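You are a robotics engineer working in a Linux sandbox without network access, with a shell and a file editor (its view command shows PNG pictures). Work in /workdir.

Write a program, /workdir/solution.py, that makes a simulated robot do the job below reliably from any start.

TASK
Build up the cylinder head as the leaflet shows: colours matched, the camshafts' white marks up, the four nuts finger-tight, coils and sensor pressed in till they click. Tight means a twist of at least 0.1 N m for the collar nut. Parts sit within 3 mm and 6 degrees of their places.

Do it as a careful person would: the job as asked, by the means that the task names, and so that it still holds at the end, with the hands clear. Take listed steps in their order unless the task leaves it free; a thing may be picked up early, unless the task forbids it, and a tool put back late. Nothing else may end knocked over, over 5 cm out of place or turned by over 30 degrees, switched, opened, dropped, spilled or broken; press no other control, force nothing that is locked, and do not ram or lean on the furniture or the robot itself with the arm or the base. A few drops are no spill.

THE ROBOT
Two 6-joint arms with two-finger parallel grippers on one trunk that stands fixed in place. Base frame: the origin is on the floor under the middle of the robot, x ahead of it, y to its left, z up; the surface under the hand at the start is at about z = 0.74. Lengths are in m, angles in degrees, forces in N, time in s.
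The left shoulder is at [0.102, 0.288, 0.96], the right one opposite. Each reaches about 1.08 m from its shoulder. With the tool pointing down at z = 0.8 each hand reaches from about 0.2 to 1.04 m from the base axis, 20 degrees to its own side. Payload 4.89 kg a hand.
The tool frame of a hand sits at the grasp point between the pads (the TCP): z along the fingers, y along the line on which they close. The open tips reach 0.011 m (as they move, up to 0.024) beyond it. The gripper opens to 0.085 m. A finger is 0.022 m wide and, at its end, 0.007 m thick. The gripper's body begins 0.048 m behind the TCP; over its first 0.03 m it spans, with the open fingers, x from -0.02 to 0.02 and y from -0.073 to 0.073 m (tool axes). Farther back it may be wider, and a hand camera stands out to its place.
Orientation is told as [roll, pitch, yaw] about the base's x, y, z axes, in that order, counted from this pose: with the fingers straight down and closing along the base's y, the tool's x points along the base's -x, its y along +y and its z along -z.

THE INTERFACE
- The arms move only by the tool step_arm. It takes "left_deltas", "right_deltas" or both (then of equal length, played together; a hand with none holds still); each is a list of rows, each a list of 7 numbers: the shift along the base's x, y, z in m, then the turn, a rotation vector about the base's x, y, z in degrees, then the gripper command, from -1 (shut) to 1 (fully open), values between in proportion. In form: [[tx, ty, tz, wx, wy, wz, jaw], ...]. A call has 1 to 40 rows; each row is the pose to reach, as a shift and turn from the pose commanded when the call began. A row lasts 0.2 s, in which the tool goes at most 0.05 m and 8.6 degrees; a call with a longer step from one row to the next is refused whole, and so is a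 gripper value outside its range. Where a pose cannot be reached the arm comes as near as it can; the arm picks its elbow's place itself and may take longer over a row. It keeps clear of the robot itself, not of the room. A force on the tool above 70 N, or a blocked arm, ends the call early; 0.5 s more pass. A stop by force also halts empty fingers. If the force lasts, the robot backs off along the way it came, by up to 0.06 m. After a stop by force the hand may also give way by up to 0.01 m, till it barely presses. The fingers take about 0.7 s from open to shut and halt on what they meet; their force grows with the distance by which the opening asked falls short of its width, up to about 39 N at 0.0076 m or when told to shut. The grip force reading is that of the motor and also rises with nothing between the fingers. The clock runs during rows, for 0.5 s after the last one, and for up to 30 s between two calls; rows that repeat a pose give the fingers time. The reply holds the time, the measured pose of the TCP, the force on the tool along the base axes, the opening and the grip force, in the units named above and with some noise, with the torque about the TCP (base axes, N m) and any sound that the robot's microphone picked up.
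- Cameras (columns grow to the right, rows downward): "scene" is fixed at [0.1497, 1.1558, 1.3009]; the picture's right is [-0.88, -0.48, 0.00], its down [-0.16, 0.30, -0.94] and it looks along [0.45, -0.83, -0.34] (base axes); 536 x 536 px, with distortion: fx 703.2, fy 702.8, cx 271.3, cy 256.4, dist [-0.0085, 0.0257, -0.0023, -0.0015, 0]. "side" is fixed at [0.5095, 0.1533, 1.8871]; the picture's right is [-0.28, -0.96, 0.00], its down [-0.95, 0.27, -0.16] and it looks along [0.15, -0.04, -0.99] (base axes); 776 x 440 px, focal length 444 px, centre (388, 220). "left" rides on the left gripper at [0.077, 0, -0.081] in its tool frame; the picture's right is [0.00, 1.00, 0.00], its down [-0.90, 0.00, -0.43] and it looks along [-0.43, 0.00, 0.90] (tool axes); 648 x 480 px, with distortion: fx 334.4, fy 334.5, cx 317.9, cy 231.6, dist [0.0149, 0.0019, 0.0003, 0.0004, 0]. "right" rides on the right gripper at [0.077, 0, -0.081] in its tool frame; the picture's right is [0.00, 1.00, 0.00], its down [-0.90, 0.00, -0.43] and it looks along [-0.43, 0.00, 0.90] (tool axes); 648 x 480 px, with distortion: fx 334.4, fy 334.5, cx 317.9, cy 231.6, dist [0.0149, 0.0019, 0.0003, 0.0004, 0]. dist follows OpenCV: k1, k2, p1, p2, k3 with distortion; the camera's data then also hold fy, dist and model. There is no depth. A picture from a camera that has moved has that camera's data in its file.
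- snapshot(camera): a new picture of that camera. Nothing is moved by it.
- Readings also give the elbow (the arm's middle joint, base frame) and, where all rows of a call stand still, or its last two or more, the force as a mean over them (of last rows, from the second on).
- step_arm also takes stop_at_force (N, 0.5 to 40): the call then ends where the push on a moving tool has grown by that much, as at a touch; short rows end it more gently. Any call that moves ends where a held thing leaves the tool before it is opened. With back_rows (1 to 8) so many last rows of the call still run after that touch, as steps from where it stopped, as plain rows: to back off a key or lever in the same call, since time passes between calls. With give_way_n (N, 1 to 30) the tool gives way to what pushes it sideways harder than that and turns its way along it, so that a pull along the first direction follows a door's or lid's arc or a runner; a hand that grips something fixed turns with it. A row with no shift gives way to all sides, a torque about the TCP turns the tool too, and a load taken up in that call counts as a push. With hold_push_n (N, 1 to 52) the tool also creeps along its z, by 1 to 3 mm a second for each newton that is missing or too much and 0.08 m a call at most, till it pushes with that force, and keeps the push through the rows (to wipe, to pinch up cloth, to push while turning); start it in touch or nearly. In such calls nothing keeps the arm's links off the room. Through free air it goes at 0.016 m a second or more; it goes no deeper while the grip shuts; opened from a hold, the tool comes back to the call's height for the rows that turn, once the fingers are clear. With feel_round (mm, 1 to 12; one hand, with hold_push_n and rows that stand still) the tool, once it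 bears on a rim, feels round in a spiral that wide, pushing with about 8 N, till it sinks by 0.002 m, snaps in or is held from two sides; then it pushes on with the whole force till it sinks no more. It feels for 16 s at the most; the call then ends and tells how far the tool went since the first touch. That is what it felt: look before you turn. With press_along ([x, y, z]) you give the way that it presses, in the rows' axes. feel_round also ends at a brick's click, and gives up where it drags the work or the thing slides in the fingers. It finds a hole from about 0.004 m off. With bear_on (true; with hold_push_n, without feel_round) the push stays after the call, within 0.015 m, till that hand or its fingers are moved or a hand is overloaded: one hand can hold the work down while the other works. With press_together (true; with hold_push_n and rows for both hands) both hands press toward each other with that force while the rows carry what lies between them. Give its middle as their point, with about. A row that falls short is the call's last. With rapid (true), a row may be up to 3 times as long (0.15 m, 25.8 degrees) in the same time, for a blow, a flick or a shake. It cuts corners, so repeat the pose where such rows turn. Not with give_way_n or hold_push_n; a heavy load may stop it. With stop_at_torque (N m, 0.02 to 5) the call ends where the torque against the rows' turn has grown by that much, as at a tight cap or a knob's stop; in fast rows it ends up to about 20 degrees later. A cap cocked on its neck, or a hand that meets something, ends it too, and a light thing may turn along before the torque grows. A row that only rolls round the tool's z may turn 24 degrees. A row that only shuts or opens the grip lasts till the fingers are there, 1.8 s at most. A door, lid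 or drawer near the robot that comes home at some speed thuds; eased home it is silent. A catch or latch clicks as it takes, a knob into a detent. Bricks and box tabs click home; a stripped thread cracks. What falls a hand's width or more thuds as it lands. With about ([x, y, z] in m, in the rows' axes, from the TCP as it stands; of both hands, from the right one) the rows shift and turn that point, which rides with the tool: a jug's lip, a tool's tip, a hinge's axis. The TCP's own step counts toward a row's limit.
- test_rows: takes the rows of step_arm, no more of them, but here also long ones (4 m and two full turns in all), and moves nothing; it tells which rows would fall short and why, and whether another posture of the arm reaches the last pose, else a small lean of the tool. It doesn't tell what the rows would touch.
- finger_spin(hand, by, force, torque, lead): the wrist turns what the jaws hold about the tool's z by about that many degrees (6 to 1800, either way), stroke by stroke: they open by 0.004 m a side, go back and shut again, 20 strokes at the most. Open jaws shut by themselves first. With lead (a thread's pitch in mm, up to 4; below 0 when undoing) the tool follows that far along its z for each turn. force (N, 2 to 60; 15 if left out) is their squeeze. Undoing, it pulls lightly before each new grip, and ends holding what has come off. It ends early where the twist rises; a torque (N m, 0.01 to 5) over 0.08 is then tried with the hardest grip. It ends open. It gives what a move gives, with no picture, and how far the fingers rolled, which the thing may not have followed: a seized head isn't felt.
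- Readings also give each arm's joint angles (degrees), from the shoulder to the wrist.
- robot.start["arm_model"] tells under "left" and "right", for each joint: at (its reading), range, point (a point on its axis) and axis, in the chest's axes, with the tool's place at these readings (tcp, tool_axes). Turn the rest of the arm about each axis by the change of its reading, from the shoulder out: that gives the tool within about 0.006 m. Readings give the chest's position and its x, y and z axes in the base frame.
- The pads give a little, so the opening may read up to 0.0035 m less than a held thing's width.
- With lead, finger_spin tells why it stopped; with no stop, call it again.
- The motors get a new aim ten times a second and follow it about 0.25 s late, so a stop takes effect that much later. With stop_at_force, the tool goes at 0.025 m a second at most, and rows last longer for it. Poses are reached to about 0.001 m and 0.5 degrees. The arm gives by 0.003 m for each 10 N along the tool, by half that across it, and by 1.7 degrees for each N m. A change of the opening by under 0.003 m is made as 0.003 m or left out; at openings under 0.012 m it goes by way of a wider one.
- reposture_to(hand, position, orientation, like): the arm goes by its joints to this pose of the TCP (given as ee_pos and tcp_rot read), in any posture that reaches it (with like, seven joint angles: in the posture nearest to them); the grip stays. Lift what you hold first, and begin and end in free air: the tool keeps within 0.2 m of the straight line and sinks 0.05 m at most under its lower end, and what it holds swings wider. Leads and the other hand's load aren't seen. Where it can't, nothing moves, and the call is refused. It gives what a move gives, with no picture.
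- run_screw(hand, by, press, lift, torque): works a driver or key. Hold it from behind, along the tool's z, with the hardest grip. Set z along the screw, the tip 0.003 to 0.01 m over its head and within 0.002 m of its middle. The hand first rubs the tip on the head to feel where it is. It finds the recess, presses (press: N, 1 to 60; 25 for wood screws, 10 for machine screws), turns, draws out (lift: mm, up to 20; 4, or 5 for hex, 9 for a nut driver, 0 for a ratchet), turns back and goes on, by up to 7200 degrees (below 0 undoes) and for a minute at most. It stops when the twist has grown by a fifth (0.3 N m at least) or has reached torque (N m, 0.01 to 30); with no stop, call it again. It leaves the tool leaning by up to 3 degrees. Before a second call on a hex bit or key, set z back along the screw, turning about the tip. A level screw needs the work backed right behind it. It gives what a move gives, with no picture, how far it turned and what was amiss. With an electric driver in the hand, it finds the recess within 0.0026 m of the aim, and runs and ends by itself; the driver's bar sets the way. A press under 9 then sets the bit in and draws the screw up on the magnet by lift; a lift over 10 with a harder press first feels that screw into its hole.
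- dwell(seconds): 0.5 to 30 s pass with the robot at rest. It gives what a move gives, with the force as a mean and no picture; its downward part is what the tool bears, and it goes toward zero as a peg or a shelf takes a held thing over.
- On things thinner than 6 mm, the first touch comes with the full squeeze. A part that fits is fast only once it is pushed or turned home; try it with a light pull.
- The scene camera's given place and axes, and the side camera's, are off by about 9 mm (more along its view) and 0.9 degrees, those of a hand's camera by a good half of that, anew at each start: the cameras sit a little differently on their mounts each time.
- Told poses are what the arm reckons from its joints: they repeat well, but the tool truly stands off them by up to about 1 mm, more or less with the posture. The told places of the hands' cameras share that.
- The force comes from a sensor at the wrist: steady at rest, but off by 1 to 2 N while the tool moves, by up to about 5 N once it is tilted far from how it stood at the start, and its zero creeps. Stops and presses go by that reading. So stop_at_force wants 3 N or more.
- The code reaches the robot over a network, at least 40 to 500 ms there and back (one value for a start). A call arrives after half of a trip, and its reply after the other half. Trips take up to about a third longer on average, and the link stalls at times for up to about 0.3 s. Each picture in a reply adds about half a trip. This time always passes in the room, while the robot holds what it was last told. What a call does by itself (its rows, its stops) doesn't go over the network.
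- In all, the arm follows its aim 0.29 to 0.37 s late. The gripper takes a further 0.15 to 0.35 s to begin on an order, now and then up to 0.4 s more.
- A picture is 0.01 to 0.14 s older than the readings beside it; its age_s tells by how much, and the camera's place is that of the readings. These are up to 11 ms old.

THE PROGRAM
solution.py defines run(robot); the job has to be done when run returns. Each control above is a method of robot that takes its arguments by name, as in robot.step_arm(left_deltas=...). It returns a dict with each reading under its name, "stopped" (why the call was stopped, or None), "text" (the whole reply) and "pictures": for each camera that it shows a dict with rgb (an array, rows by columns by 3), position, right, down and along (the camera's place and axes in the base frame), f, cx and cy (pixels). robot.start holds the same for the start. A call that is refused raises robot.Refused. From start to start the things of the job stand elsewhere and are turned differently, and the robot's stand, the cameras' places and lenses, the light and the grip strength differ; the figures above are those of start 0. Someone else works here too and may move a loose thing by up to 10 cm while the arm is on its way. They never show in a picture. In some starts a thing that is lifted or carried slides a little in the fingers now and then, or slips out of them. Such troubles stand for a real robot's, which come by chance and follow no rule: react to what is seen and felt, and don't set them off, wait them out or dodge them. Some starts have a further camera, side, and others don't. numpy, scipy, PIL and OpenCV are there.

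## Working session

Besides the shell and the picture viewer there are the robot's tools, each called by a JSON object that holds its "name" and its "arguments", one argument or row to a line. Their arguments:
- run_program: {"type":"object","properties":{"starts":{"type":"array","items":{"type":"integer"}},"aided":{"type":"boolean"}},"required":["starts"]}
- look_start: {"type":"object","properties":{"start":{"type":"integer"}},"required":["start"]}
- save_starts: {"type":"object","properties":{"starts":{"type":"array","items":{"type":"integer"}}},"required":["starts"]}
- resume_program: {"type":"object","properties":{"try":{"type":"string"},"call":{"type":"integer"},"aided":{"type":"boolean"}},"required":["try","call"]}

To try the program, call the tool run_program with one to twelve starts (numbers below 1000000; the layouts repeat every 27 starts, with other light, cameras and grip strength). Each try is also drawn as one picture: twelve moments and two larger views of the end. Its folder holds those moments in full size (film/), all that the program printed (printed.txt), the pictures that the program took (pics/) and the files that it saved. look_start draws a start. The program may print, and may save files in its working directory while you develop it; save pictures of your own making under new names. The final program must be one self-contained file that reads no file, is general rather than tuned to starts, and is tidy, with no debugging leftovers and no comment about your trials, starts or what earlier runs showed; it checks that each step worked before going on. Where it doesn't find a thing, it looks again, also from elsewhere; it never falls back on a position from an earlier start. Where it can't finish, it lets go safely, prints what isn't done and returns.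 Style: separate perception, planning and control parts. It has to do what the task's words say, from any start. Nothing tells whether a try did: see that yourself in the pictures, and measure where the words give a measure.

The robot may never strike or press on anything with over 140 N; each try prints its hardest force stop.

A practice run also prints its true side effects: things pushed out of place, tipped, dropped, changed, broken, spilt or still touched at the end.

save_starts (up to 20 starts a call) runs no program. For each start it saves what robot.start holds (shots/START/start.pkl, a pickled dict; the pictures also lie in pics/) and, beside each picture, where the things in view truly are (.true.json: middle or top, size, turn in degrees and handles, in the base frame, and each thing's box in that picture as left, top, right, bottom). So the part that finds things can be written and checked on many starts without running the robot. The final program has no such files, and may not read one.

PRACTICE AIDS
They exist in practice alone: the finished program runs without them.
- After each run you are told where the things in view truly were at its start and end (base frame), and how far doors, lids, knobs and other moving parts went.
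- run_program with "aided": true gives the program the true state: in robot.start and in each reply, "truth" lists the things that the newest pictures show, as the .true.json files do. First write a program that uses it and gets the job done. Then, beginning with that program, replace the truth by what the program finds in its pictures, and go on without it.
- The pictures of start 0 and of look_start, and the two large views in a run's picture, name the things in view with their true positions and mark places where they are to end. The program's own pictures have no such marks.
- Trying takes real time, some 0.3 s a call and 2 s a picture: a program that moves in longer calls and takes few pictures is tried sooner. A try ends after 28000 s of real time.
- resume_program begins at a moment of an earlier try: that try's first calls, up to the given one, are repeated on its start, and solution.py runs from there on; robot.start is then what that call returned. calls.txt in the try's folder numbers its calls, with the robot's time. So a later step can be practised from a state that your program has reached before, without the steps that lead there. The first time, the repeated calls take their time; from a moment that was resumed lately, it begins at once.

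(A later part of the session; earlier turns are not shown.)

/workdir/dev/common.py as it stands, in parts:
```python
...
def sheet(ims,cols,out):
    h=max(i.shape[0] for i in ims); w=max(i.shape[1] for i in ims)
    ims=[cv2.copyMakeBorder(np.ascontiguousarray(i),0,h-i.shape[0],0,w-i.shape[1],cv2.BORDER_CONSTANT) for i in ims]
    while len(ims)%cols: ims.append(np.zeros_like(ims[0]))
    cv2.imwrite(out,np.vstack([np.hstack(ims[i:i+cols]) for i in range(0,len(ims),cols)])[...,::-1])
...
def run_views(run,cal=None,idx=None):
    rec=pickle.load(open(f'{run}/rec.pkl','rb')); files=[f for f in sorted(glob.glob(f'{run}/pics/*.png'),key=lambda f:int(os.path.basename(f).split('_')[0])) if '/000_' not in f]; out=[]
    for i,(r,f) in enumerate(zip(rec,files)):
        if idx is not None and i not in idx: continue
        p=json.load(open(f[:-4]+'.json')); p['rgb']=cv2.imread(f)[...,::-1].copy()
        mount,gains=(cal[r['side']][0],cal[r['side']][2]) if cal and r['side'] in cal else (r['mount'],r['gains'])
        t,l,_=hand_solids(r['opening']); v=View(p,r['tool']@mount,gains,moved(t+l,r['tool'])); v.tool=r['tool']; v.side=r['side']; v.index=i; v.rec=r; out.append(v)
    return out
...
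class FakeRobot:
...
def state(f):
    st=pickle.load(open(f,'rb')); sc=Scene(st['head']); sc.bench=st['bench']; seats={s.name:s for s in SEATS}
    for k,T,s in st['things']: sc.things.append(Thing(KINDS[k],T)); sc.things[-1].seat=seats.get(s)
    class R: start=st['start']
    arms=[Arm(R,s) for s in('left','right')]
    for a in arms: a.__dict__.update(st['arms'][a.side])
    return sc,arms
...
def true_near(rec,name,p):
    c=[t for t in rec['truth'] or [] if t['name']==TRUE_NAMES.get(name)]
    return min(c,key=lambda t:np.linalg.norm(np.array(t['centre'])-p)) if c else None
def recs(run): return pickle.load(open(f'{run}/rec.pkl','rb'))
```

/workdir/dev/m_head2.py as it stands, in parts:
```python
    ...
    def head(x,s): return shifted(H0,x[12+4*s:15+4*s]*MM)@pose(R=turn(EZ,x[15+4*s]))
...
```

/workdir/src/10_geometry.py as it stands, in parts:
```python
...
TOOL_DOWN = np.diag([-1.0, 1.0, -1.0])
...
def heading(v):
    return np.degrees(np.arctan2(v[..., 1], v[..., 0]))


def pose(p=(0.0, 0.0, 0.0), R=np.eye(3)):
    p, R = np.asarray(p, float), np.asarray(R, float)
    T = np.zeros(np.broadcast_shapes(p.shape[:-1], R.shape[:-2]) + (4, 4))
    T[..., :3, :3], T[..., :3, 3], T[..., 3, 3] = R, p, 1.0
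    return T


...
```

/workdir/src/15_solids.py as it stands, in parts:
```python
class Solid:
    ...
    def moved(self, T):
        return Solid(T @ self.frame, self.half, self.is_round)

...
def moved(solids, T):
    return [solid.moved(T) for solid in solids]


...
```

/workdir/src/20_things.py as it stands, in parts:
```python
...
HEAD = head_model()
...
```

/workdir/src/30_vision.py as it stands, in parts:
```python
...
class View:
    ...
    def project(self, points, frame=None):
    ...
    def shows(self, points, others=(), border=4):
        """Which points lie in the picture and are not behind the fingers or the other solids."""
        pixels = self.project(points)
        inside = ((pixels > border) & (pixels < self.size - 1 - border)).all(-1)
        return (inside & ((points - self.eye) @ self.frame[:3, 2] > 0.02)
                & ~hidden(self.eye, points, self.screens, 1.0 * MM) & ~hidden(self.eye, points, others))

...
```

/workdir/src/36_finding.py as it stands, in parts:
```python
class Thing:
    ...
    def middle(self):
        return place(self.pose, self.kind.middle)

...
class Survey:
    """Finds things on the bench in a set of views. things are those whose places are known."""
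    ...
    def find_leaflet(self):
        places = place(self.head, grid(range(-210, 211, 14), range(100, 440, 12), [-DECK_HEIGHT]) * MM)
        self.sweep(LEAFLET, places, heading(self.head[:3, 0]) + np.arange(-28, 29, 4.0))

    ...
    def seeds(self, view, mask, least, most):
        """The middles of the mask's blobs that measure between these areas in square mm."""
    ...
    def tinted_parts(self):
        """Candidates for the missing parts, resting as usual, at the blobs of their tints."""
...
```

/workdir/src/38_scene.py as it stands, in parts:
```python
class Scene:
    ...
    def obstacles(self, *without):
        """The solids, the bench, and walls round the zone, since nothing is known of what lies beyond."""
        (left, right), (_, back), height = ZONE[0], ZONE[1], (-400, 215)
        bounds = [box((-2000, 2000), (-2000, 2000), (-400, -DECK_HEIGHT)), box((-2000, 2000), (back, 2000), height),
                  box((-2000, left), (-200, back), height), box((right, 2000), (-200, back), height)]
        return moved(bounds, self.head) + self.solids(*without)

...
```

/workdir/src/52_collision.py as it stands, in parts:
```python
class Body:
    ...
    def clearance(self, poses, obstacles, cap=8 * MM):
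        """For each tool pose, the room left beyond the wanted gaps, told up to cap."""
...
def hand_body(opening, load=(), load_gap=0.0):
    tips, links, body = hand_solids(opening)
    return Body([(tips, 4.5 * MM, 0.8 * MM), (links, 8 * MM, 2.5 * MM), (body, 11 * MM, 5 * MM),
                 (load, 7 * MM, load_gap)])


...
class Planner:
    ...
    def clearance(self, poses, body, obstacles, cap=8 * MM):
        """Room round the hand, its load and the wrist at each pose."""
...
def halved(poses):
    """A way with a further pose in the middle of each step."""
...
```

```bash
cd /workdir && cat dev/lg.py dev/pics.py dev/sum.py; ls runs/016_start43 | head -30
```

```text
# usage: lg.py RUN first last [width]: compact log between two call numbers
import sys,re,glob
run=glob.glob('runs/'+sys.argv[1])[0]; a,b=int(sys.argv[2]),int(sys.argv[3]); w=int(sys.argv[4]) if len(sys.argv)>4 else 190
for l in open(run+'/log.txt'):
    m=re.match(r'\[ *(\d+) +[\d.]+\] (.*)',l)
    if m and a<=int(m.group(1))<=b:
        t=re.sub(r'\s+',' ',m.group(2)).replace('[ ','[').replace(' ]',']').replace("'",''); t=re.sub(r' T \[.*?\]','',t); t=re.sub(r'(\d{3,})\.\d*',r'\1',t)
        print(m.group(1),t.strip()[:w])
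# usage: pics.py RUN cols scale idx... : pictures of a run by look index, with known things drawn (suffix d), cropped (idx@x0,y0,x1,y1)
exec(open('dev/common.py').read())
run,cols,sc=glob.glob('runs/'+sys.argv[1])[0],int(sys.argv[2]),float(sys.argv[3]); ims=[]
for a in sys.argv[4:]:
    a,*c=a.split('@'); v=run_views(run,idx=[int(a.rstrip('d'))])[0]
    im=draw(v,[Thing(KINDS[k],T) for k,T,s in v.rec['things']] if a.endswith('d') else [],max(sc,1))
    if c: x0,y0,x1,y1=(int(int(q)*max(sc,1)) for q in c[0].split(',')); im=im[y0:y1,x0:x1]
    im=np.ascontiguousarray(cv2.resize(im,None,fx=min(sc,1),fy=min(sc,1),interpolation=cv2.INTER_AREA)); cv2.putText(im,a,(3,14),0,0.5,(255,255,0)); ims.append(im)
sheet(ims,cols,'pics/a.png')
# usage: sum.py [-v] RUN... : the troubles of runs, compactly
import sys,glob,re
verbose='-v' in sys.argv; args=[a for a in sys.argv[1:] if a!='-v']
for run in sorted(sum((glob.glob(f'runs/{a}*') for a in args),[]),key=lambda r:(r[5:8],int(r.split('start')[1]))):
    L=open(run+'/log.txt').read().split('\n'); print('=====',run[5:],'layout',int(run.split('start')[1])%27)
    seat=''; shown=''; out=[]; seen={}
    for l in L:
        m=re.search(r'STATE before (.*) call',l)
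        if m: seat=m.group(1)
        c=re.match(r'\[ *(\d+) ',l); c=c.group(1) if c else ''; t=l[l.find(']')+1:].strip()
        t=re.sub(r'\s+',' ',re.sub(r'(\d{2,})\.\d+',r'\1',t)).replace('[ ','[').replace(' ]',']')
        if t.startswith('. '):
            if not re.search(r'left the|slip|thud|REFUSED|fell|crack|passed its limit|blocked',l) or 'snap' in l: continue
            t=re.sub(r'; the commanded.*','',t[t.find(' w '):])[:130]
        elif not re.search(r'TROUBLE|DROP|MISSED|SLID|FOUND|CANDID|GAVE|TRUE UP|FELT|Error|Trouble|real time|found|spun|final False|ODD|DRAG',l): continue
        if not verbose and re.search('CANDID|not where it had|DROPPED|ODD',t): continue
        if not verbose and seen.get((seat,re.sub(r'[-\d. ]+','',t)),0)>=3: continue
        if seat!=shown: out.append('\n #'+seat+':'); shown=seat
        for k in ('blue ','red ','tappet ','camshaft ','bridge ','coil ','sensor '): t=t.replace(k,'') if k in seat+' ' and not t.startswith('FOUND') else t
        key=re.sub(r'[-\d. ]+','',t)
        if not verbose and out and seen.get((seat,key),0)>=3: continue
        seen[seat,key]=seen.get((seat,key),0)+1
        out.append(f' <{c}> '+t[:130].replace('the twist at the wrist rose to the torque asked for','twist'))
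    print(''.join(out))
calls.txt
film
film.png
log.txt
pics
printed.txt
rec.pkl
solution.py
state_bluecamshaft.pkl
state_bluetappet1.pkl
state_bluetappet2.pkl
state_bluetappet3.pkl
state_bluetappet4.pkl
state_redcamshaft.pkl
state_redtappet1.pkl
state_redtappet2.pkl
state_redtappet3.pkl
state_redtappet4.pkl
```

```bash
cd /workdir && grep -n "^\[169" runs/016_start43/log.txt | cut -c1-700; cat > /tmp/a.py <<'E'
exec(open('dev/common.py').read())
sc,arms=state('runs/016_start43/state_redtappet3.pkl'); a=arms[0]
print(sc.head[:3,3]*1000, heading(sc.head[:3,0]), a.pose[:3,3]*1000)
B=pose(np.array([.624,-.173,.844]),Rotation.from_euler('xyz',[6.7,12,-59.2],degrees=True).as_matrix()@TOOL_DOWN)
way=a.planner.way(a.aim,B,hand_body(0.085),sc.obstacles())
print((way[:,:3,3]*1000).round())
W=halved(halved(np.concatenate([a.aim[None],way])))
for o in (0.03,0.045,0.06,0.07,0.078,0.085): print(o,(a.planner.clearance(W[:18],hand_body(o),sc.obstacles(),0.02)*1000).round(0))
for t in sc.things: print(t.kind.name,(t.middle*1000).round(), t.seat and t.seat.name)
E
python3 /tmp/a.py
```

```text
237:[169  353.8]     .  l 8  [670.7 -52.1 870.1] [  1.2   5.7 -82.2] F [ 1.2 -0.2 -0.7] T [0.03 0.14 0.  ] w 78.0 2.5 stops so far: 1, the hardest at 82 N | stopped in row 4 (left hand): the force on the tool passed its limit at 82 N (the readings are from after the stop); the commanded pose is now the measured one
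238:[169  353.8] TROUBLE the left arm did not get to its pose (stopped in row 4 (left hand): the force on the tool passed its limit at 82 N (the readings are from after the stop); the commanded pose is now the measured one)
[714.58  25.05 805.67] -89.9037147017324 [679.22 -37.48 878.87]
[[ 675.  -48.  876.]
 [ 665.  -71.  870.]
 [ 656.  -94.  864.]
 [ 647. -116.  859.]
 [ 638. -139.  853.]
 [ 629. -162.  847.]
 [ 624. -173.  844.]]
0.03 [12.  9.  6.  3.  0. -4. -3. -2.  0.  4.  8. 13. 13. 14. 15. 18. 20. 20.]
0.045 [12.  9.  6.  3.  1. -0.  2.  5.  8. 11. 15. 16. 16. 15. 16. 19. 20. 20.]
0.06 [13. 11.  8.  7.  6.  7. 10. 12. 15. 19. 20. 19. 18. 17. 18. 20. 20. 20.]
0.07 [16. 14. 12. 11. 11. 12. 15. 17. 20. 20. 20. 20. 20. 20. 20. 20. 20. 20.]
0.078 [19. 17. 16. 15. 15. 16. 19. 20. 20. 20. 20. 20. 20. 20. 20. 20. 20. 20.]
0.085 [20. 20. 20. 19. 19. 20. 20. 20. 20. 20. 20. 20. 20. 20. 20. 20. 20. 20.]
leaflet [1152.   30.  872.] None
red tappet [679. -37. 803.] red tappet 2
blue tappet [751.  -3. 803.] blue tappet 4
blue tappet [751.  53. 803.] blue tappet 3
blue tappet [750.  87. 803.] blue tappet 1
bridge [ 672. -195.  749.] None
coil [922. -95. 754.] None
red tappet [539. 205. 752.] None
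coil [565.  20. 755.] None
nut [ 894. -176.  747.] None
red tappet [ 620. -136.  752.] None
nut [ 544. -231.  747.] None
red tappet [678.  87. 803.] red tappet 1
nut [839.  43. 747.] None
bridge [ 817. -382.  749.] None
blue camshaft [817. 306. 772.] None
blue tappet [751. -37. 803.] blue tappet 2
sensor [ 638. -275.  753.] None
block [ 754. -295.  756.] None
cradle [783. 318. 755.] None
nut [604. -50. 747.] None
```

```bash
cd /workdir && python3 dev/pics.py 016_start43 3 0.8 0 2 3 4 5 6 && python3 dev/lg.py 016_start43 41 75 130 | grep -v "^[0-9]* \. [lr] " | head -30
```

```text
41 . look right 15
43 . look right 16
45 . look right 17
47 . look right 18
49 . look right 19
51 . look right 20
54 . look left 21
56 . look left 22
58 . look left 23
60 . look left 24
64 . look right 25
66 . look right 26
69 . look left 27
71 . look left 28
73 . look left 29
73 found {red camshaft: 0} head [714 25.05 805] [array([0.62, 0.22, 0.07]), array([-0.62, -0.22, -0.07])]
73 #### STATE before blue tappet 1 call 73 real 147
75 . look left 30
75 track blue tappet 1 0.87 62 [0.97 -0.48 -0. -0.08 -0.05 2.08]
75 inspected blue tappet [844 105 751] [0. -0. 1.]
75 == blue tappet 1 left cost 0.5 final True lean 0 0 to [0. 0. 1.]
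```

View /workdir/pics/a.png

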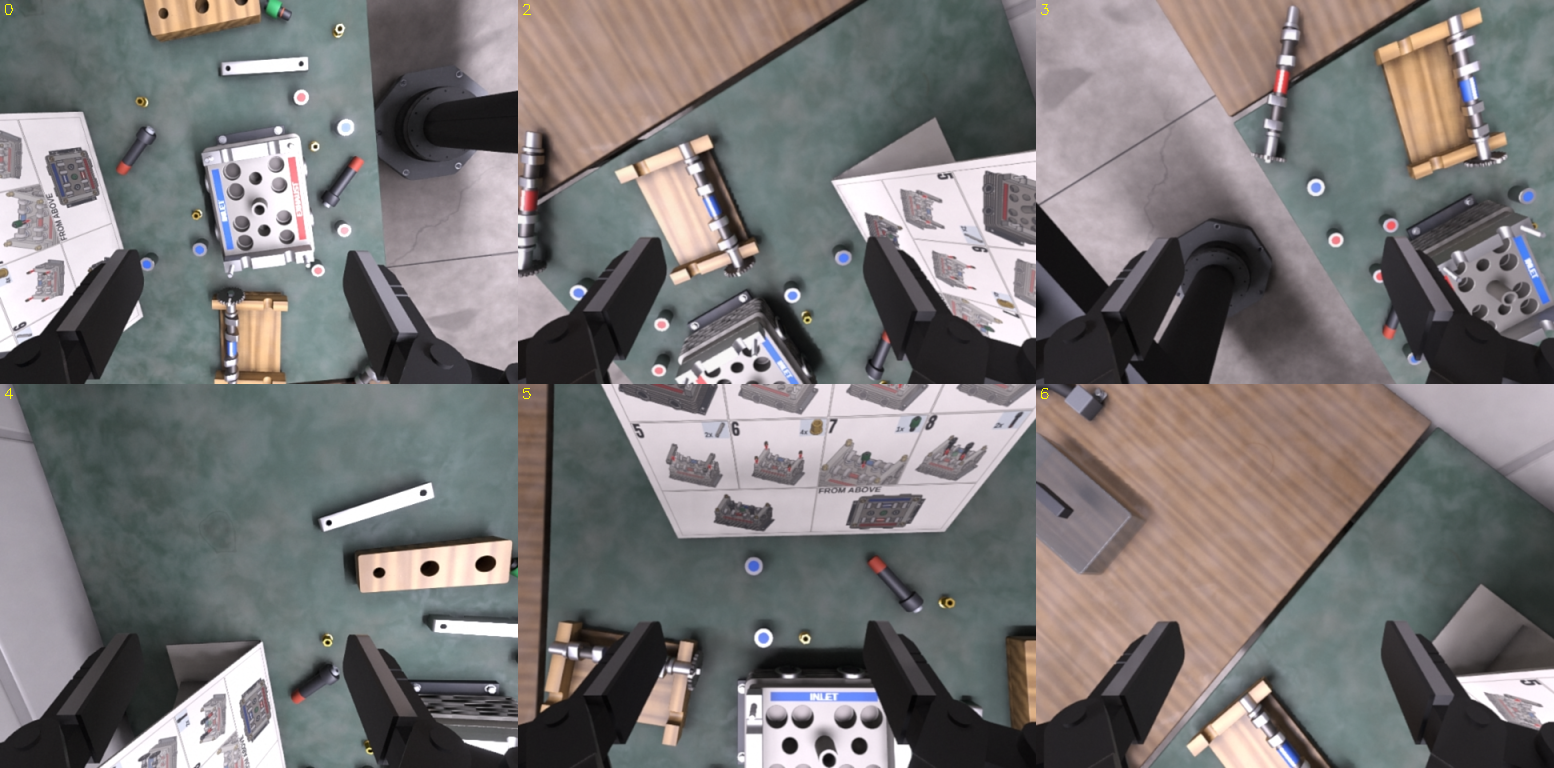

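```bash
cd /workdir && cat src/22_parts.py | sed -n 1,145p; cat > /tmp/a.py <<'E'
exec(open('dev/common.py').read())
run='runs/016_start43'; R=recs(run); last=R[29]
cal={}
for r in R[:30]: cal[r['side']]=(r['mount'],None,r['gains'])
views=run_views(run,cal,range(7)); H=last['head']
s=Survey(views,H,[]); s.find_leaflet()
c=s.tinted_parts()
for t in c:
    if 'cam' in t.kind.name or t.middle[1]>0.35: print(t.kind.name,(t.middle*1000).round(),t.pose[:3,2],round(t.quality,2))
v=views[3]; print(s.seeds(v,s.tints[v]['red'],30,900),s.seeds(v,s.tints[v]['red'],900,90000))
print(true_near(R[29],'red camshaft',np.array([.58,.45,.75])), [true_near(r,'red camshaft',np.array([.58,.45,.75])) for r in R[:5]])
E
python3 /tmp/a.py
```

```text
class Kind(Model):
    """A sort of loose thing.

    It is noticed by a blob of its tint, which lies about its mark. rests are the poses in which it may
    lie on a level top, the usual ones first, and spots tell which tints show where, to find its heading.
    A fit of its outlines is believed from the quality plausible on.
    """

    def __init__(self, name, count, solids, outlines, tint, mark, rests, spots=(), usual=1, sway=0.5, axis=EZ, plausible=0.45):
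        super().__init__(solids, outlines)
        self.name, self.count, self.tint, self.mark = name, count, tint, np.array(mark) * MM
        self.rests, self.usual, self.sway, self.axis, self.plausible = rests, usual, sway, axis, plausible
        self.spots = [(tint, np.array(points, float) * MM, weight) for tint, points, weight in spots]
        self.skin = np.concatenate([solid.skin(8 * MM) for solid in solids])
        self.middle = (self.skin.min(0) + self.skin.max(0)) / 2
        self.radius = np.linalg.norm(self.skin - self.middle, axis=1).max()

    def mistakable(self, T):
        """The poses in which the part fills about the same room as at T."""
        turns = turn(EY, [90, 180, 270] if self.axis is EY else [180])
        return T @ pose(self.middle) @ pose(R=turns) @ pose(-self.middle)

    def stays(self, T):
        """Whether the part stays as it is when it is let go at this pose on a level top."""
        return any(abs(angle_between(T[:3, 2], EZ) - angle_between(rest[:3, 2], EZ)) < 10 for rest in self.rests)

    def lies_as_usual(self, T):
        return any(abs(T[2, 2] - rest[2, 2]) < 0.3 for rest in self.rests[:self.usual])


def resting(height, pitch=90.0, axis=EY):
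    """A pose on a level top, with the thing's z raised by pitch above the level and its x pointing up."""
    return pose(height * MM * EZ, turn(axis, pitch - 90))


def grid(xs, ys, zs):
    return np.stack(np.meshgrid(xs, ys, zs), -1).reshape(-1, 3)


def tappet(colour, radius, dot_radius):
    outlines = [Ring(radius - 0.3, 24), Ring(dot_radius, 24, CUE[colour], facing=1), Flanks(radius, 2, 22, step=3.0),
                Ring(radius - 0.3, 0, facing=-1, least=-0.55)]
    return Kind(f"{colour} tappet", 4, [rod(radius, 0, 24)], outlines, colour, (0, 0, 24),
                [resting(0), resting(radius, 0), resting(24, -90)])


def camshaft(colour):
    solids = [rod(9.2, -15.2, 15.2), rod(8.3, -75, 75), rod(9.3, 79, 106.3), rod(9.3, -100.5, -79),
              rod(11.5, 75, 79), rod(11.5, -79, -75), rod(26.5, 106.3, 112.4)]
    outlines = [Flanks(9.2, -13, 13, CUE[colour]), Ring(9.3, -100.5, count=16)]
    outlines += [Ring(25, z, count=32) for z in (106.3, 112.4)]
    for way in (-1, 1):
        outlines += [Hoop(9.2, 15.2 * way, way, CUE[colour]), Hoop(11.5, 79 * way, way, count=16),
                     Flanks(9.3, 82 * way, 98 * way, step=3.0), Flanks(8.3, 37 * way, 53 * way, step=3.0)]
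        for z in (28 * way, 62 * way):
            solids += [rod(12.5, z - 6, z + 6), rod(5.5, z - 6, z + 6, 10, 10 * way)]
            outlines += [Hoop(12.5, z + 6 * side, side, count=16) for side in (-1, 1)]
    shaft = grid([0], [0], [*range(-96, -18, 8), *range(20, 100, 8)])
    kind = Kind(f"{colour} camshaft", 1, solids, outlines, colour, (0, 0, 0),
                [resting(32.3, 0), resting(18, 4.6), resting(43, 0)],
                [("grey", shaft, 1.0), ("grey", grid([0], [-20, -14, 14, 20], [109]), 0.3)], usual=3, sway=8.0, plausible=0.36)
    kind.marks = [Line((9.6, 2.6 * way, -14), (9.6, 2.6 * way, 14), -way * EY, CUE[colour], 1.5) for way in (-1, 1)]
    kind.marks += [Line((27.3, 2 * way, 106.3), (27.3, 2 * way, 112.4), way * EY, LIGHT, 1.0) for way in (-1, 1)]
    return kind


def bridge():
    def edge(x, z, stretches):
        return [Line((x, a, z), (x, b, z), (x, 0, z - 10), step=5.0) for a, b in stretches]

    top, feet = [(-68, 68)], [(-70, -48), (-24, 24), (48, 70)]
    outlines = [Ring(4.1, z, DARK, 0, y, 12, facing) for y in STUD_Y for z, facing in ((20, 1), (0, -1))]
    underside = [Line((-8, y, 0), (8, y, 0), EY, step=1.0 if abs(y) < 70 else 3.0) for y in both_ways([26.5, 45.5, 71.3])]
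    for way in (-1, 1):
        x = 9.85 * way
        outlines += edge(x, 20, top) + [Line((-7, 71.3 * way, 20), (7, 71.3 * way, 20), way * EY)]
        underside += edge(x, 0, feet)
        arches = [[(x, y + 9.5 * np.cos(a), 9.5 * np.sin(a)) for a in np.linspace(0, np.pi, 5)] for y in ROW_Y.values()]
        side = [Line(a, b, EZ, step=1.5) for arch in arches for a, b in zip(arch, arch[1:])]
        outlines.append(Face(way * EX, side + edge(x, 0, feet)))
    spots = [("hole", [(0, -60, 20)], 0.4), ("grey", grid([-5, 5], range(-48, 49, 12), [20]), 1.0),
             ("bench", grid([-22, 22], range(-48, 49, 24), [20]), 0.3)]
    return Kind("bridge", 2, [box((-10, 10), (-73, 73), (0, 20))], outlines + [Face(-EZ, underside)], "hole", (0, 60, 20),
                [resting(0), resting(10, 0), resting(20, -90)], spots, axis=EY)


def nut():
    corners = [7.7 * turn(EZ, angle) @ EX + 14 * EZ for angle in range(0, 361, 60)]
    outlines = [Line(a, b, (a + b) * [1, 1, 0], step=1.9) for a, b in zip(corners, corners[1:])]
    outlines += [Ring(3.9, 14, DARK, count=16, facing=1), Ring(3.9, 0, DARK, count=16, facing=-1), Ring(8.7, 1.0)]
    return Kind("nut", 4, [rod(6.7, 2, 14), rod(8.7, 0, 2)], outlines, "brass", (0, 0, 8),
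                [resting(0), resting(8.6, -8), resting(14, -90)])


def sensor():
    outlines = [Flanks(7, 4, 12), Flanks(11.8, 21, 37, GREEN), Ring(11.8, 20), Ring(11.8, 38), Ring(6.5, 44, count=16),
                Ring(5.6, 0, count=16), Hoop(7.3, 12.5, -1, RED, 16), Hoop(7.3, 15.5, 1, RED, 16)]
    spots = [("bench", grid([0], [-3, 3], [3, 8, 13]), -1.0), ("green", grid([0], [-9, 9], [23, 29, 35]), 1.0)]
    return Kind("sensor", 1, [rod(7, 2, 20), rod(5.6, 0, 2), rod(11.8, 20, 38), rod(6.5, 38, 44)], outlines,
                "green", (0, 0, 29), [resting(12, 0), resting(0), resting(44, -90)], spots, sway=1.5)


def coil():
    outlines = [Flanks(9.8, 3, 18, RED), Ring(9.8, 0), Hoop(9.8, 21, 1, RED), Flanks(9.75, 24, 72, step=3.0),
                Flanks(15, 79, 92, step=3.0), Ring(15, 76.5), Ring(15, 94), Ring(7.5, 101, count=16)]
    return Kind("coil", 2, [rod(9.8, 0, 76.5), rod(15, 76.5, 94), rod(7.5, 94, 101)], outlines, "red", (0, 0, 10.5),
                [resting(10, 3.5), resting(0), resting(101, -90)],
                [("grey", grid([0], [-5, 5], range(27, 92, 8)), 1.0)], sway=2.0)


def block():
    outlines = rectangle((-88, 88), (-28, 28), 32, WOOD, 4.0)
    outlines += [Ring(radius, 32, DARK, x, count=16) for x, radius in ((-62, 10.9), (0, 10.9), (62, 7.6))]
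    around = [*grid(range(-80, 81, 32), [-46, 46], [32]), *grid([-106, 106], [-18, 0, 18], [32])]
    spots = [("wood", grid(range(-80, 81, 32), [-20, 20], [32]), 1.0), ("bench", around, 1.0)]
    return Kind("block", 1, [box((-88, 88), (-28, 28), (0, 32))], outlines, "wood", (0, 0, 32), [resting(0)], spots)


def cradle():
    solids, outlines = saddle_walls(0, 32, WOOD)
    outlines += rectangle((-78, 78), (-60, 60), 8, WOOD, 5.0)[:2]
    inside = [*grid(WALL_X, [-64, -14, 0, 14, 64], [32]), *grid(range(-66, 67, 33), [-10, 10], [8])]
    around = [*grid(range(-50, 51, 25), [-76, 76], [8]), *grid([-122, 122], [-70, 0, 70], [32])]
    return Kind("cradle", 1, solids + [box((-80, 80), (-60, 60), (0, 8))], outlines, "wood", (0, 0, 20), [resting(0)],
                [("wood", inside, 1.0), ("bench", around, 1.0)])


def leaflet():
    lean = pose(R=turn(EX, 60))
    corners = place(lean, [(-215, 0, 0), (215, 0, 0), (215, 306, 0), (-215, 306, 0)])
    outlines = [Line(a, b, np.cross(b - a, lean[:3, 2]), LIGHT, 8.0) for a, b in zip(corners, np.roll(corners, -1, 0))]
    rim = [*grid(range(-200, 201, 40), [9], [0]), *grid([-206, 206], range(30, 300, 40), [0])]
    around = [*grid(range(-200, 201, 40), [-18], [0]), *grid([-230, 230], range(30, 300, 40), [0])]
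    solids = moved([box((-215, 215), (0, 306), (-6, 0))], lean) + [box((-215, 215), (153, 300), (0, 262))]
    return Kind("leaflet", 1, solids, outlines, "white", (0, 0, 0), [resting(0)],
                [("white", place(lean, rim), 1.0), ("white", place(lean, around), -1.0)])


TAPPETS = {"blue": tappet("blue", 14.0, 8.2), "red": tappet("red", 12.5, 7.3)}
CAMSHAFTS = {colour: camshaft(colour) for colour in ROW_Y}
BRIDGE, NUT, SENSOR, COIL = bridge(), nut(), sensor(), coil()
BLOCK, CRADLE, LEAFLET = block(), cradle(), leaflet()
PARTS = [*TAPPETS.values(), *CAMSHAFTS.values(), BRIDGE, NUT, SENSOR, COIL]


blue camshaft [817. 310. 780.] [ 0.2   0.98 -0.05] 0.27
coil [546. 439. 752.] [-0.95 -0.3   0.07] 0.2
blue camshaft [816. 306. 772.] [-0.16 -0.99  0.  ] 0.67
bridge [554. 416. 750.] [0. 0. 1.] 0.17
bridge [593. 466. 749.] [0. 0. 1.] 0.27
bridge [583. 439. 750.] [-0. -0.  1.] 0.24
bridge [581. 449. 750.] [-0. -0.  1.] 0.26
bridge [566. 428. 750.] [0. 0. 1.] 0.29
[array([443.71, 278.88]), array([374.52, 299.94]), array([440.4 , 414.87])] [array([306.76, 101.53])]
None [None, None, None, None, None]
```

```bash
cd /workdir && cat src/32_tints.py; cat > /tmp/a.py <<'E'
exec(open('dev/common.py').read())
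run='runs/016_start43'; R=recs(run); last=R[29]
cal={}
for r in R[:30]: cal[r['side']]=(r['mount'],None,r['gains'])
views=run_views(run,cal,range(7)); H=last['head']
s=Survey(views,H,[]); ims=[]
for v in (views[2],views[3],views[6]):
    im=v.raw.copy(); im[s.tints[v]['red']]=(255,0,255); ims.append(im)
v=views[3]; print(v.rgb[101,306],v.rgb[101,310], v.rgb[60,280],v.rgb[40,350],v.rgb[279,444],v.rgb[415,440])
sheet(ims,3,'pics/a.png')
E
python3 /tmp/a.py
```

```text
def hue_and_saturation(rgb):
    hsv = cv2.cvtColor(np.asarray(rgb, np.float32).reshape(-1, 1, 3), cv2.COLOR_RGB2HSV).reshape(rgb.shape)
    return hsv[..., 0], hsv[..., 1] * hsv[..., 2] / (hsv[..., 2] + 12.0)


def disc(diameter):
    size = 2 * int(diameter / 2) + 1
    return cv2.getStructuringElement(cv2.MORPH_ELLIPSE, (size, size))


def tint_masks(rgb, pixel_size):
    """Which pixels have each of the tints by which things are noticed."""
    hue, saturation = hue_and_saturation(cv2.GaussianBlur(rgb, (0, 0), 0.7))
    value = rgb.max(-1)

    def near(middle, width, least):
        return (np.abs(wrap(hue - middle)) < width) & (saturation > least)

    bench = near(160, 32, 0.065) & (saturation < 0.34)
    around = cv2.morphologyEx(value, cv2.MORPH_CLOSE, disc(min(13 * MM / pixel_size, 41)))
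    return {"red": near(354, 21, 0.17), "blue": near(220, 20, 0.22), "green": near(135, 24, 0.36),
            "brass": near(50, 10, 0.3), "wood": near(35, 22, 0.06), "grey": ~bench & (saturation < 0.2),
            "white": (saturation < 0.16) & (value > 0.66 * np.percentile(value, 99)) & ~bench,
            "hole": value < 0.68 * around, "bench": bench}


def blobs(mask, least=6):
    """The pixel lists of a mask's connected regions."""
    count, labels, stats, _ = cv2.connectedComponentsWithStats(mask.astype(np.uint8))
    found = []
    for label in np.flatnonzero(stats[1:, 4] >= least) + 1:
        left, top, width, height = stats[label, :4]
        rows, columns = np.nonzero(labels[top:top + height, left:left + width] == label)
        found.append(np.stack([columns + left, rows + top], -1).astype(float))
    return found


[249.1  243.33 235.36] [215.65  77.73  78.16] [148.61 128.99 114.04] [157.03 138.11 122.82] [236.03  94.27  95.54] [220.56 109.75  96.41]
```

View /workdir/pics/a.png

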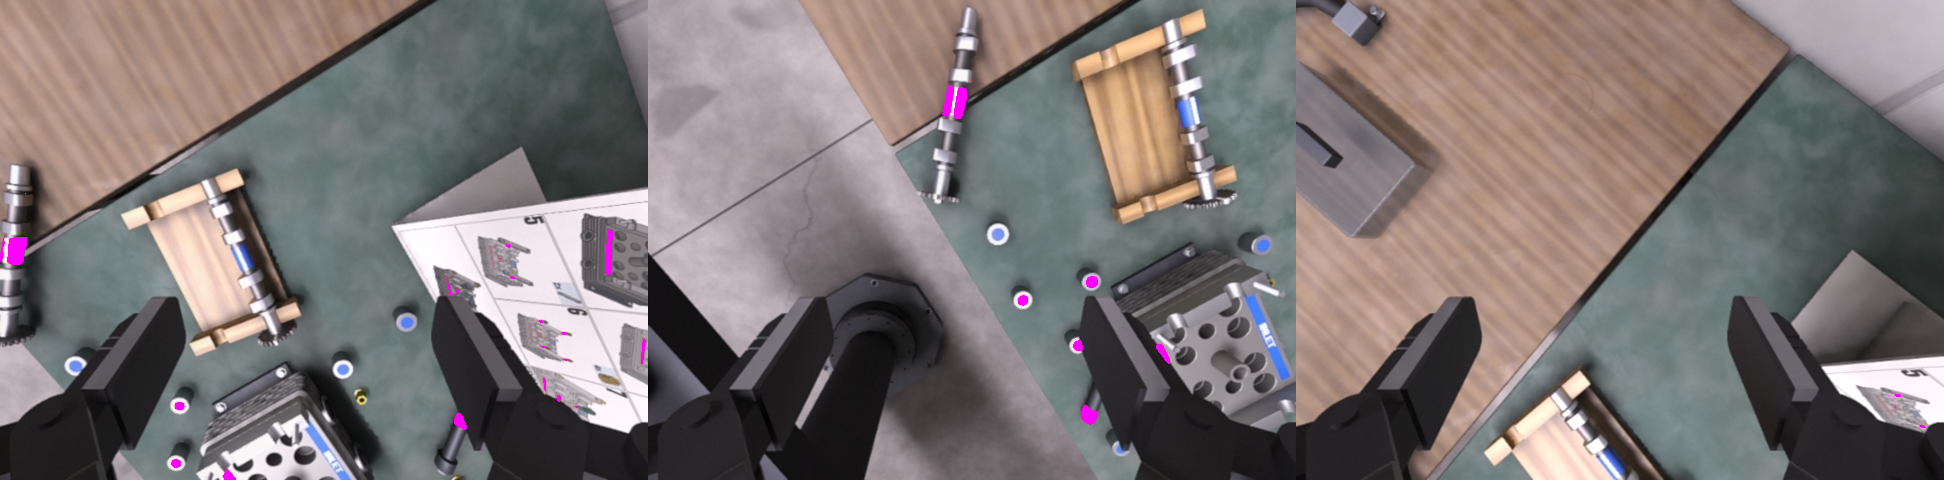

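```bash
cd /workdir && cat > /tmp/a.py <<'E'
exec(open('dev/common.py').read())
for n in (41,34,55,42):
    R=recs(f'runs/016_start{n}'); prev=None; print('==',n)
    for i,r in enumerate(R):
        cur=sorted((k,tuple(int(q) for q in (T[:3,3]*1000).round())) for k,T,s in r['things'] if k in(('nut',) if n!=42 else ('coil',)) and not s)
        key=[tuple(np.round(np.array(p)/1).astype(int)) for k,p in cur]
        if prev is None or len(key)!=len(prev) or any(np.abs(np.subtract(a,b)).max()>4 for a,b in zip(key,prev)):
            print(i,r['call'],[p for k,p in cur],r['held'] or '')
        prev=key
E
python3 /tmp/a.py; grep -h "found" runs/016_start{41,34,55,42}/log.txt | cut -c1-120
```

```text
== 41
0 4 [] 
19 51 [(682, -254, 740), (721, -239, 740), (895, -345, 749), (1112, -324, 741)] 
81 284 [(682, -254, 740), (895, -345, 749), (1112, -324, 741)] nut
84 304 [(895, -345, 749), (1112, -324, 741)] nut
87 320 [(895, -345, 749)] nut
88 326 [(706, -205, 740), (895, -345, 749)] 
90 333 [(895, -345, 749)] nut
93 350 [] 
96 356 [(912, -317, 765)] 
98 360 [] 
101 368 [(867, -547, 747)] 
103 372 [(899, -319, 757)] 
107 381 [] 
110 387 [(908, -343, 744)] 
112 391 [] 
115 400 [(1075, -155, 743)] 
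117 404 [(906, -350, 737)] 
119 409 [] 
130 434 [(697, -69, 754)] 
132 438 [(1103, -150, 800)] 
== 34
0 4 [] 
19 47 [(803, -277, 739), (826, -493, 740), (882, -310, 748), (1036, -432, 739)] 
103 337 [(826, -493, 740), (882, -310, 748), (1036, -432, 739)] nut
106 354 [(882, -310, 748), (1036, -432, 739)] nut
109 373 [(882, -310, 748)] nut
110 379 [(655, 136, 739), (882, -310, 748)] 
112 386 [(882, -310, 748)] nut
115 402 [] 
118 408 [(874, -288, 760)] 
120 412 [] 
123 418 [(1070, -201, 743)] 
125 423 [(1081, -199, 770)] 
127 427 [] 
138 453 [(639, 318, 742)] 
140 458 [(1079, -199, 755)] 
144 471 [] 
147 477 [(1066, -12, 802)] 
149 486 [] 
152 492 [(1108, -196, 810)] 
154 496 [(1063, 0, 795)] 
156 501 [] 
167 524 [(602, -58, 740)] 
171 535 [] nut
== 55
0 4 [] 
18 49 [(642, -372, 740), (685, -178, 740), (864, 47, 748), (881, -94, 740)] 
67 227 [(642, -372, 740), (685, -178, 740), (881, -94, 740)] 
70 236 [(642, -372, 740), (685, -178, 740), (881, -94, 740), (989, 67, 772)] 
72 240 [(642, -372, 740), (685, -178, 740), (881, -94, 740)] 
75 247 [(642, -372, 740), (685, -178, 740), (881, -94, 740), (985, 72, 744)] 
77 253 [(642, -372, 740), (685, -178, 740), (881, -94, 740), (1016, 44, 805)] 
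96 318 [(642, -372, 740), (685, -178, 740), (1019, 44, 802)] nut
99 339 [(642, -372, 740), (1019, 44, 802)] nut
101 352 [(642, -372, 740)] 
104 360 [(642, -372, 740), (1020, 14, 798)] 
106 366 [(642, -372, 740)] 
109 373 [(642, -372, 740), (1005, 24, 773)] 
111 378 [(642, -372, 740), (1067, -11, 862)] 
113 382 [(642, -372, 740)] 
122 401 [(642, -372, 740), (987, 240, 798)] 
124 405 [(642, -372, 740), (664, -138, 740)] 
128 419 [(642, -372, 740)] nut
131 439 [] nut
== 42
0 4 [] 
19 49 [(811, -413, 750)] 
105 374 [(778, -257, 750), (811, -413, 750)] 
117 443 [(811, -413, 750)] coil
121 464 [] 
124 470 [(816, -414, 749)] 
128 483 [] coil
[ 48  126.4] found all head [815.06  24.92 806.04] [array([-0.08, -0.06,  0.39]), array([ 0.08,  0.06, -0.39])]
[ 44  102.0] found all head [764.72 -74.48 805.36] [array([ 0.11, -0.15, -0.38]), array([-0.11,  0.15,  0.38])]
[ 46  109.8] found all head [715.05  24.98 805.99] [array([-0.01,  0.04,  0.  ]), array([ 0.01, -0.04, -0.  ])]
[ 79  193.6] found {'coil': 1} head [814.95  24.96 804.97] [array([-0.18,  0.  , -0.81]), array([ 0.18, -0.  ,  0.81])]
```

```bash
cd /workdir && cat > /tmp/a.py <<'E'
exec(open('dev/common.py').read())
ims=[]
for n,k,fake,real in ((41,19,(895,-345,749),(697,-69,747)),(34,19,(882,-310,748),(602,-58,747)),(55,18,(864,47,748),(664,-138,747))):
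    run=f'runs/016_start{n}'; R=recs(run); cal={}
    for r in R[:k+1]: cal[r['side']]=(r['mount'],None,r['gains'])
    views=run_views(run,cal,range(k-12)); H=R[k]['head']
    print(n,len(views),[(kk,(T[:3,3]*1000).round()) for kk,T,s in R[k]['things'] if np.linalg.norm(T[:3,3]*1000-fake)<120])
    for p in (fake,real):
        p=np.array(p)/1000; row=[]
        for v in views:
            u=v.project(p[None])[0]
            if 0<u[0]<648 and 0<u[1]<480:
                im=cv2.resize(cv2.getRectSubPix(v.raw,(70,70),tuple(map(float,u))),None,fx=3,fy=3,interpolation=cv2.INTER_CUBIC)
                cv2.circle(im,(105,105),30,(255,255,0),1); cv2.putText(im,f'{n}/{v.index} {int(v.shows(p[None],moved(HEAD.solids,H),20)[0])}',(3,14),0,0.5,(255,255,0)); row.append(im)
        ims+=(row+[np.zeros((210,210,3),np.uint8)]*4)[:4]
sheet(ims,8,'pics/a.png')
E
python3 /tmp/a.py
```

```text
41 7 [('sensor', array([ 907., -324.,  752.])), ('block', array([ 805., -330.,  740.])), ('nut', array([ 895., -345.,  749.]))]
34 7 [('coil', array([ 894., -246.,  750.])), ('nut', array([ 803., -277.,  739.])), ('block', array([ 805., -394.,  740.])), ('nut', array([ 882., -310.,  748.]))]
55 6 [('red camshaft', array([855.,  58., 759.])), ('nut', array([864.,  47., 748.]))]
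```

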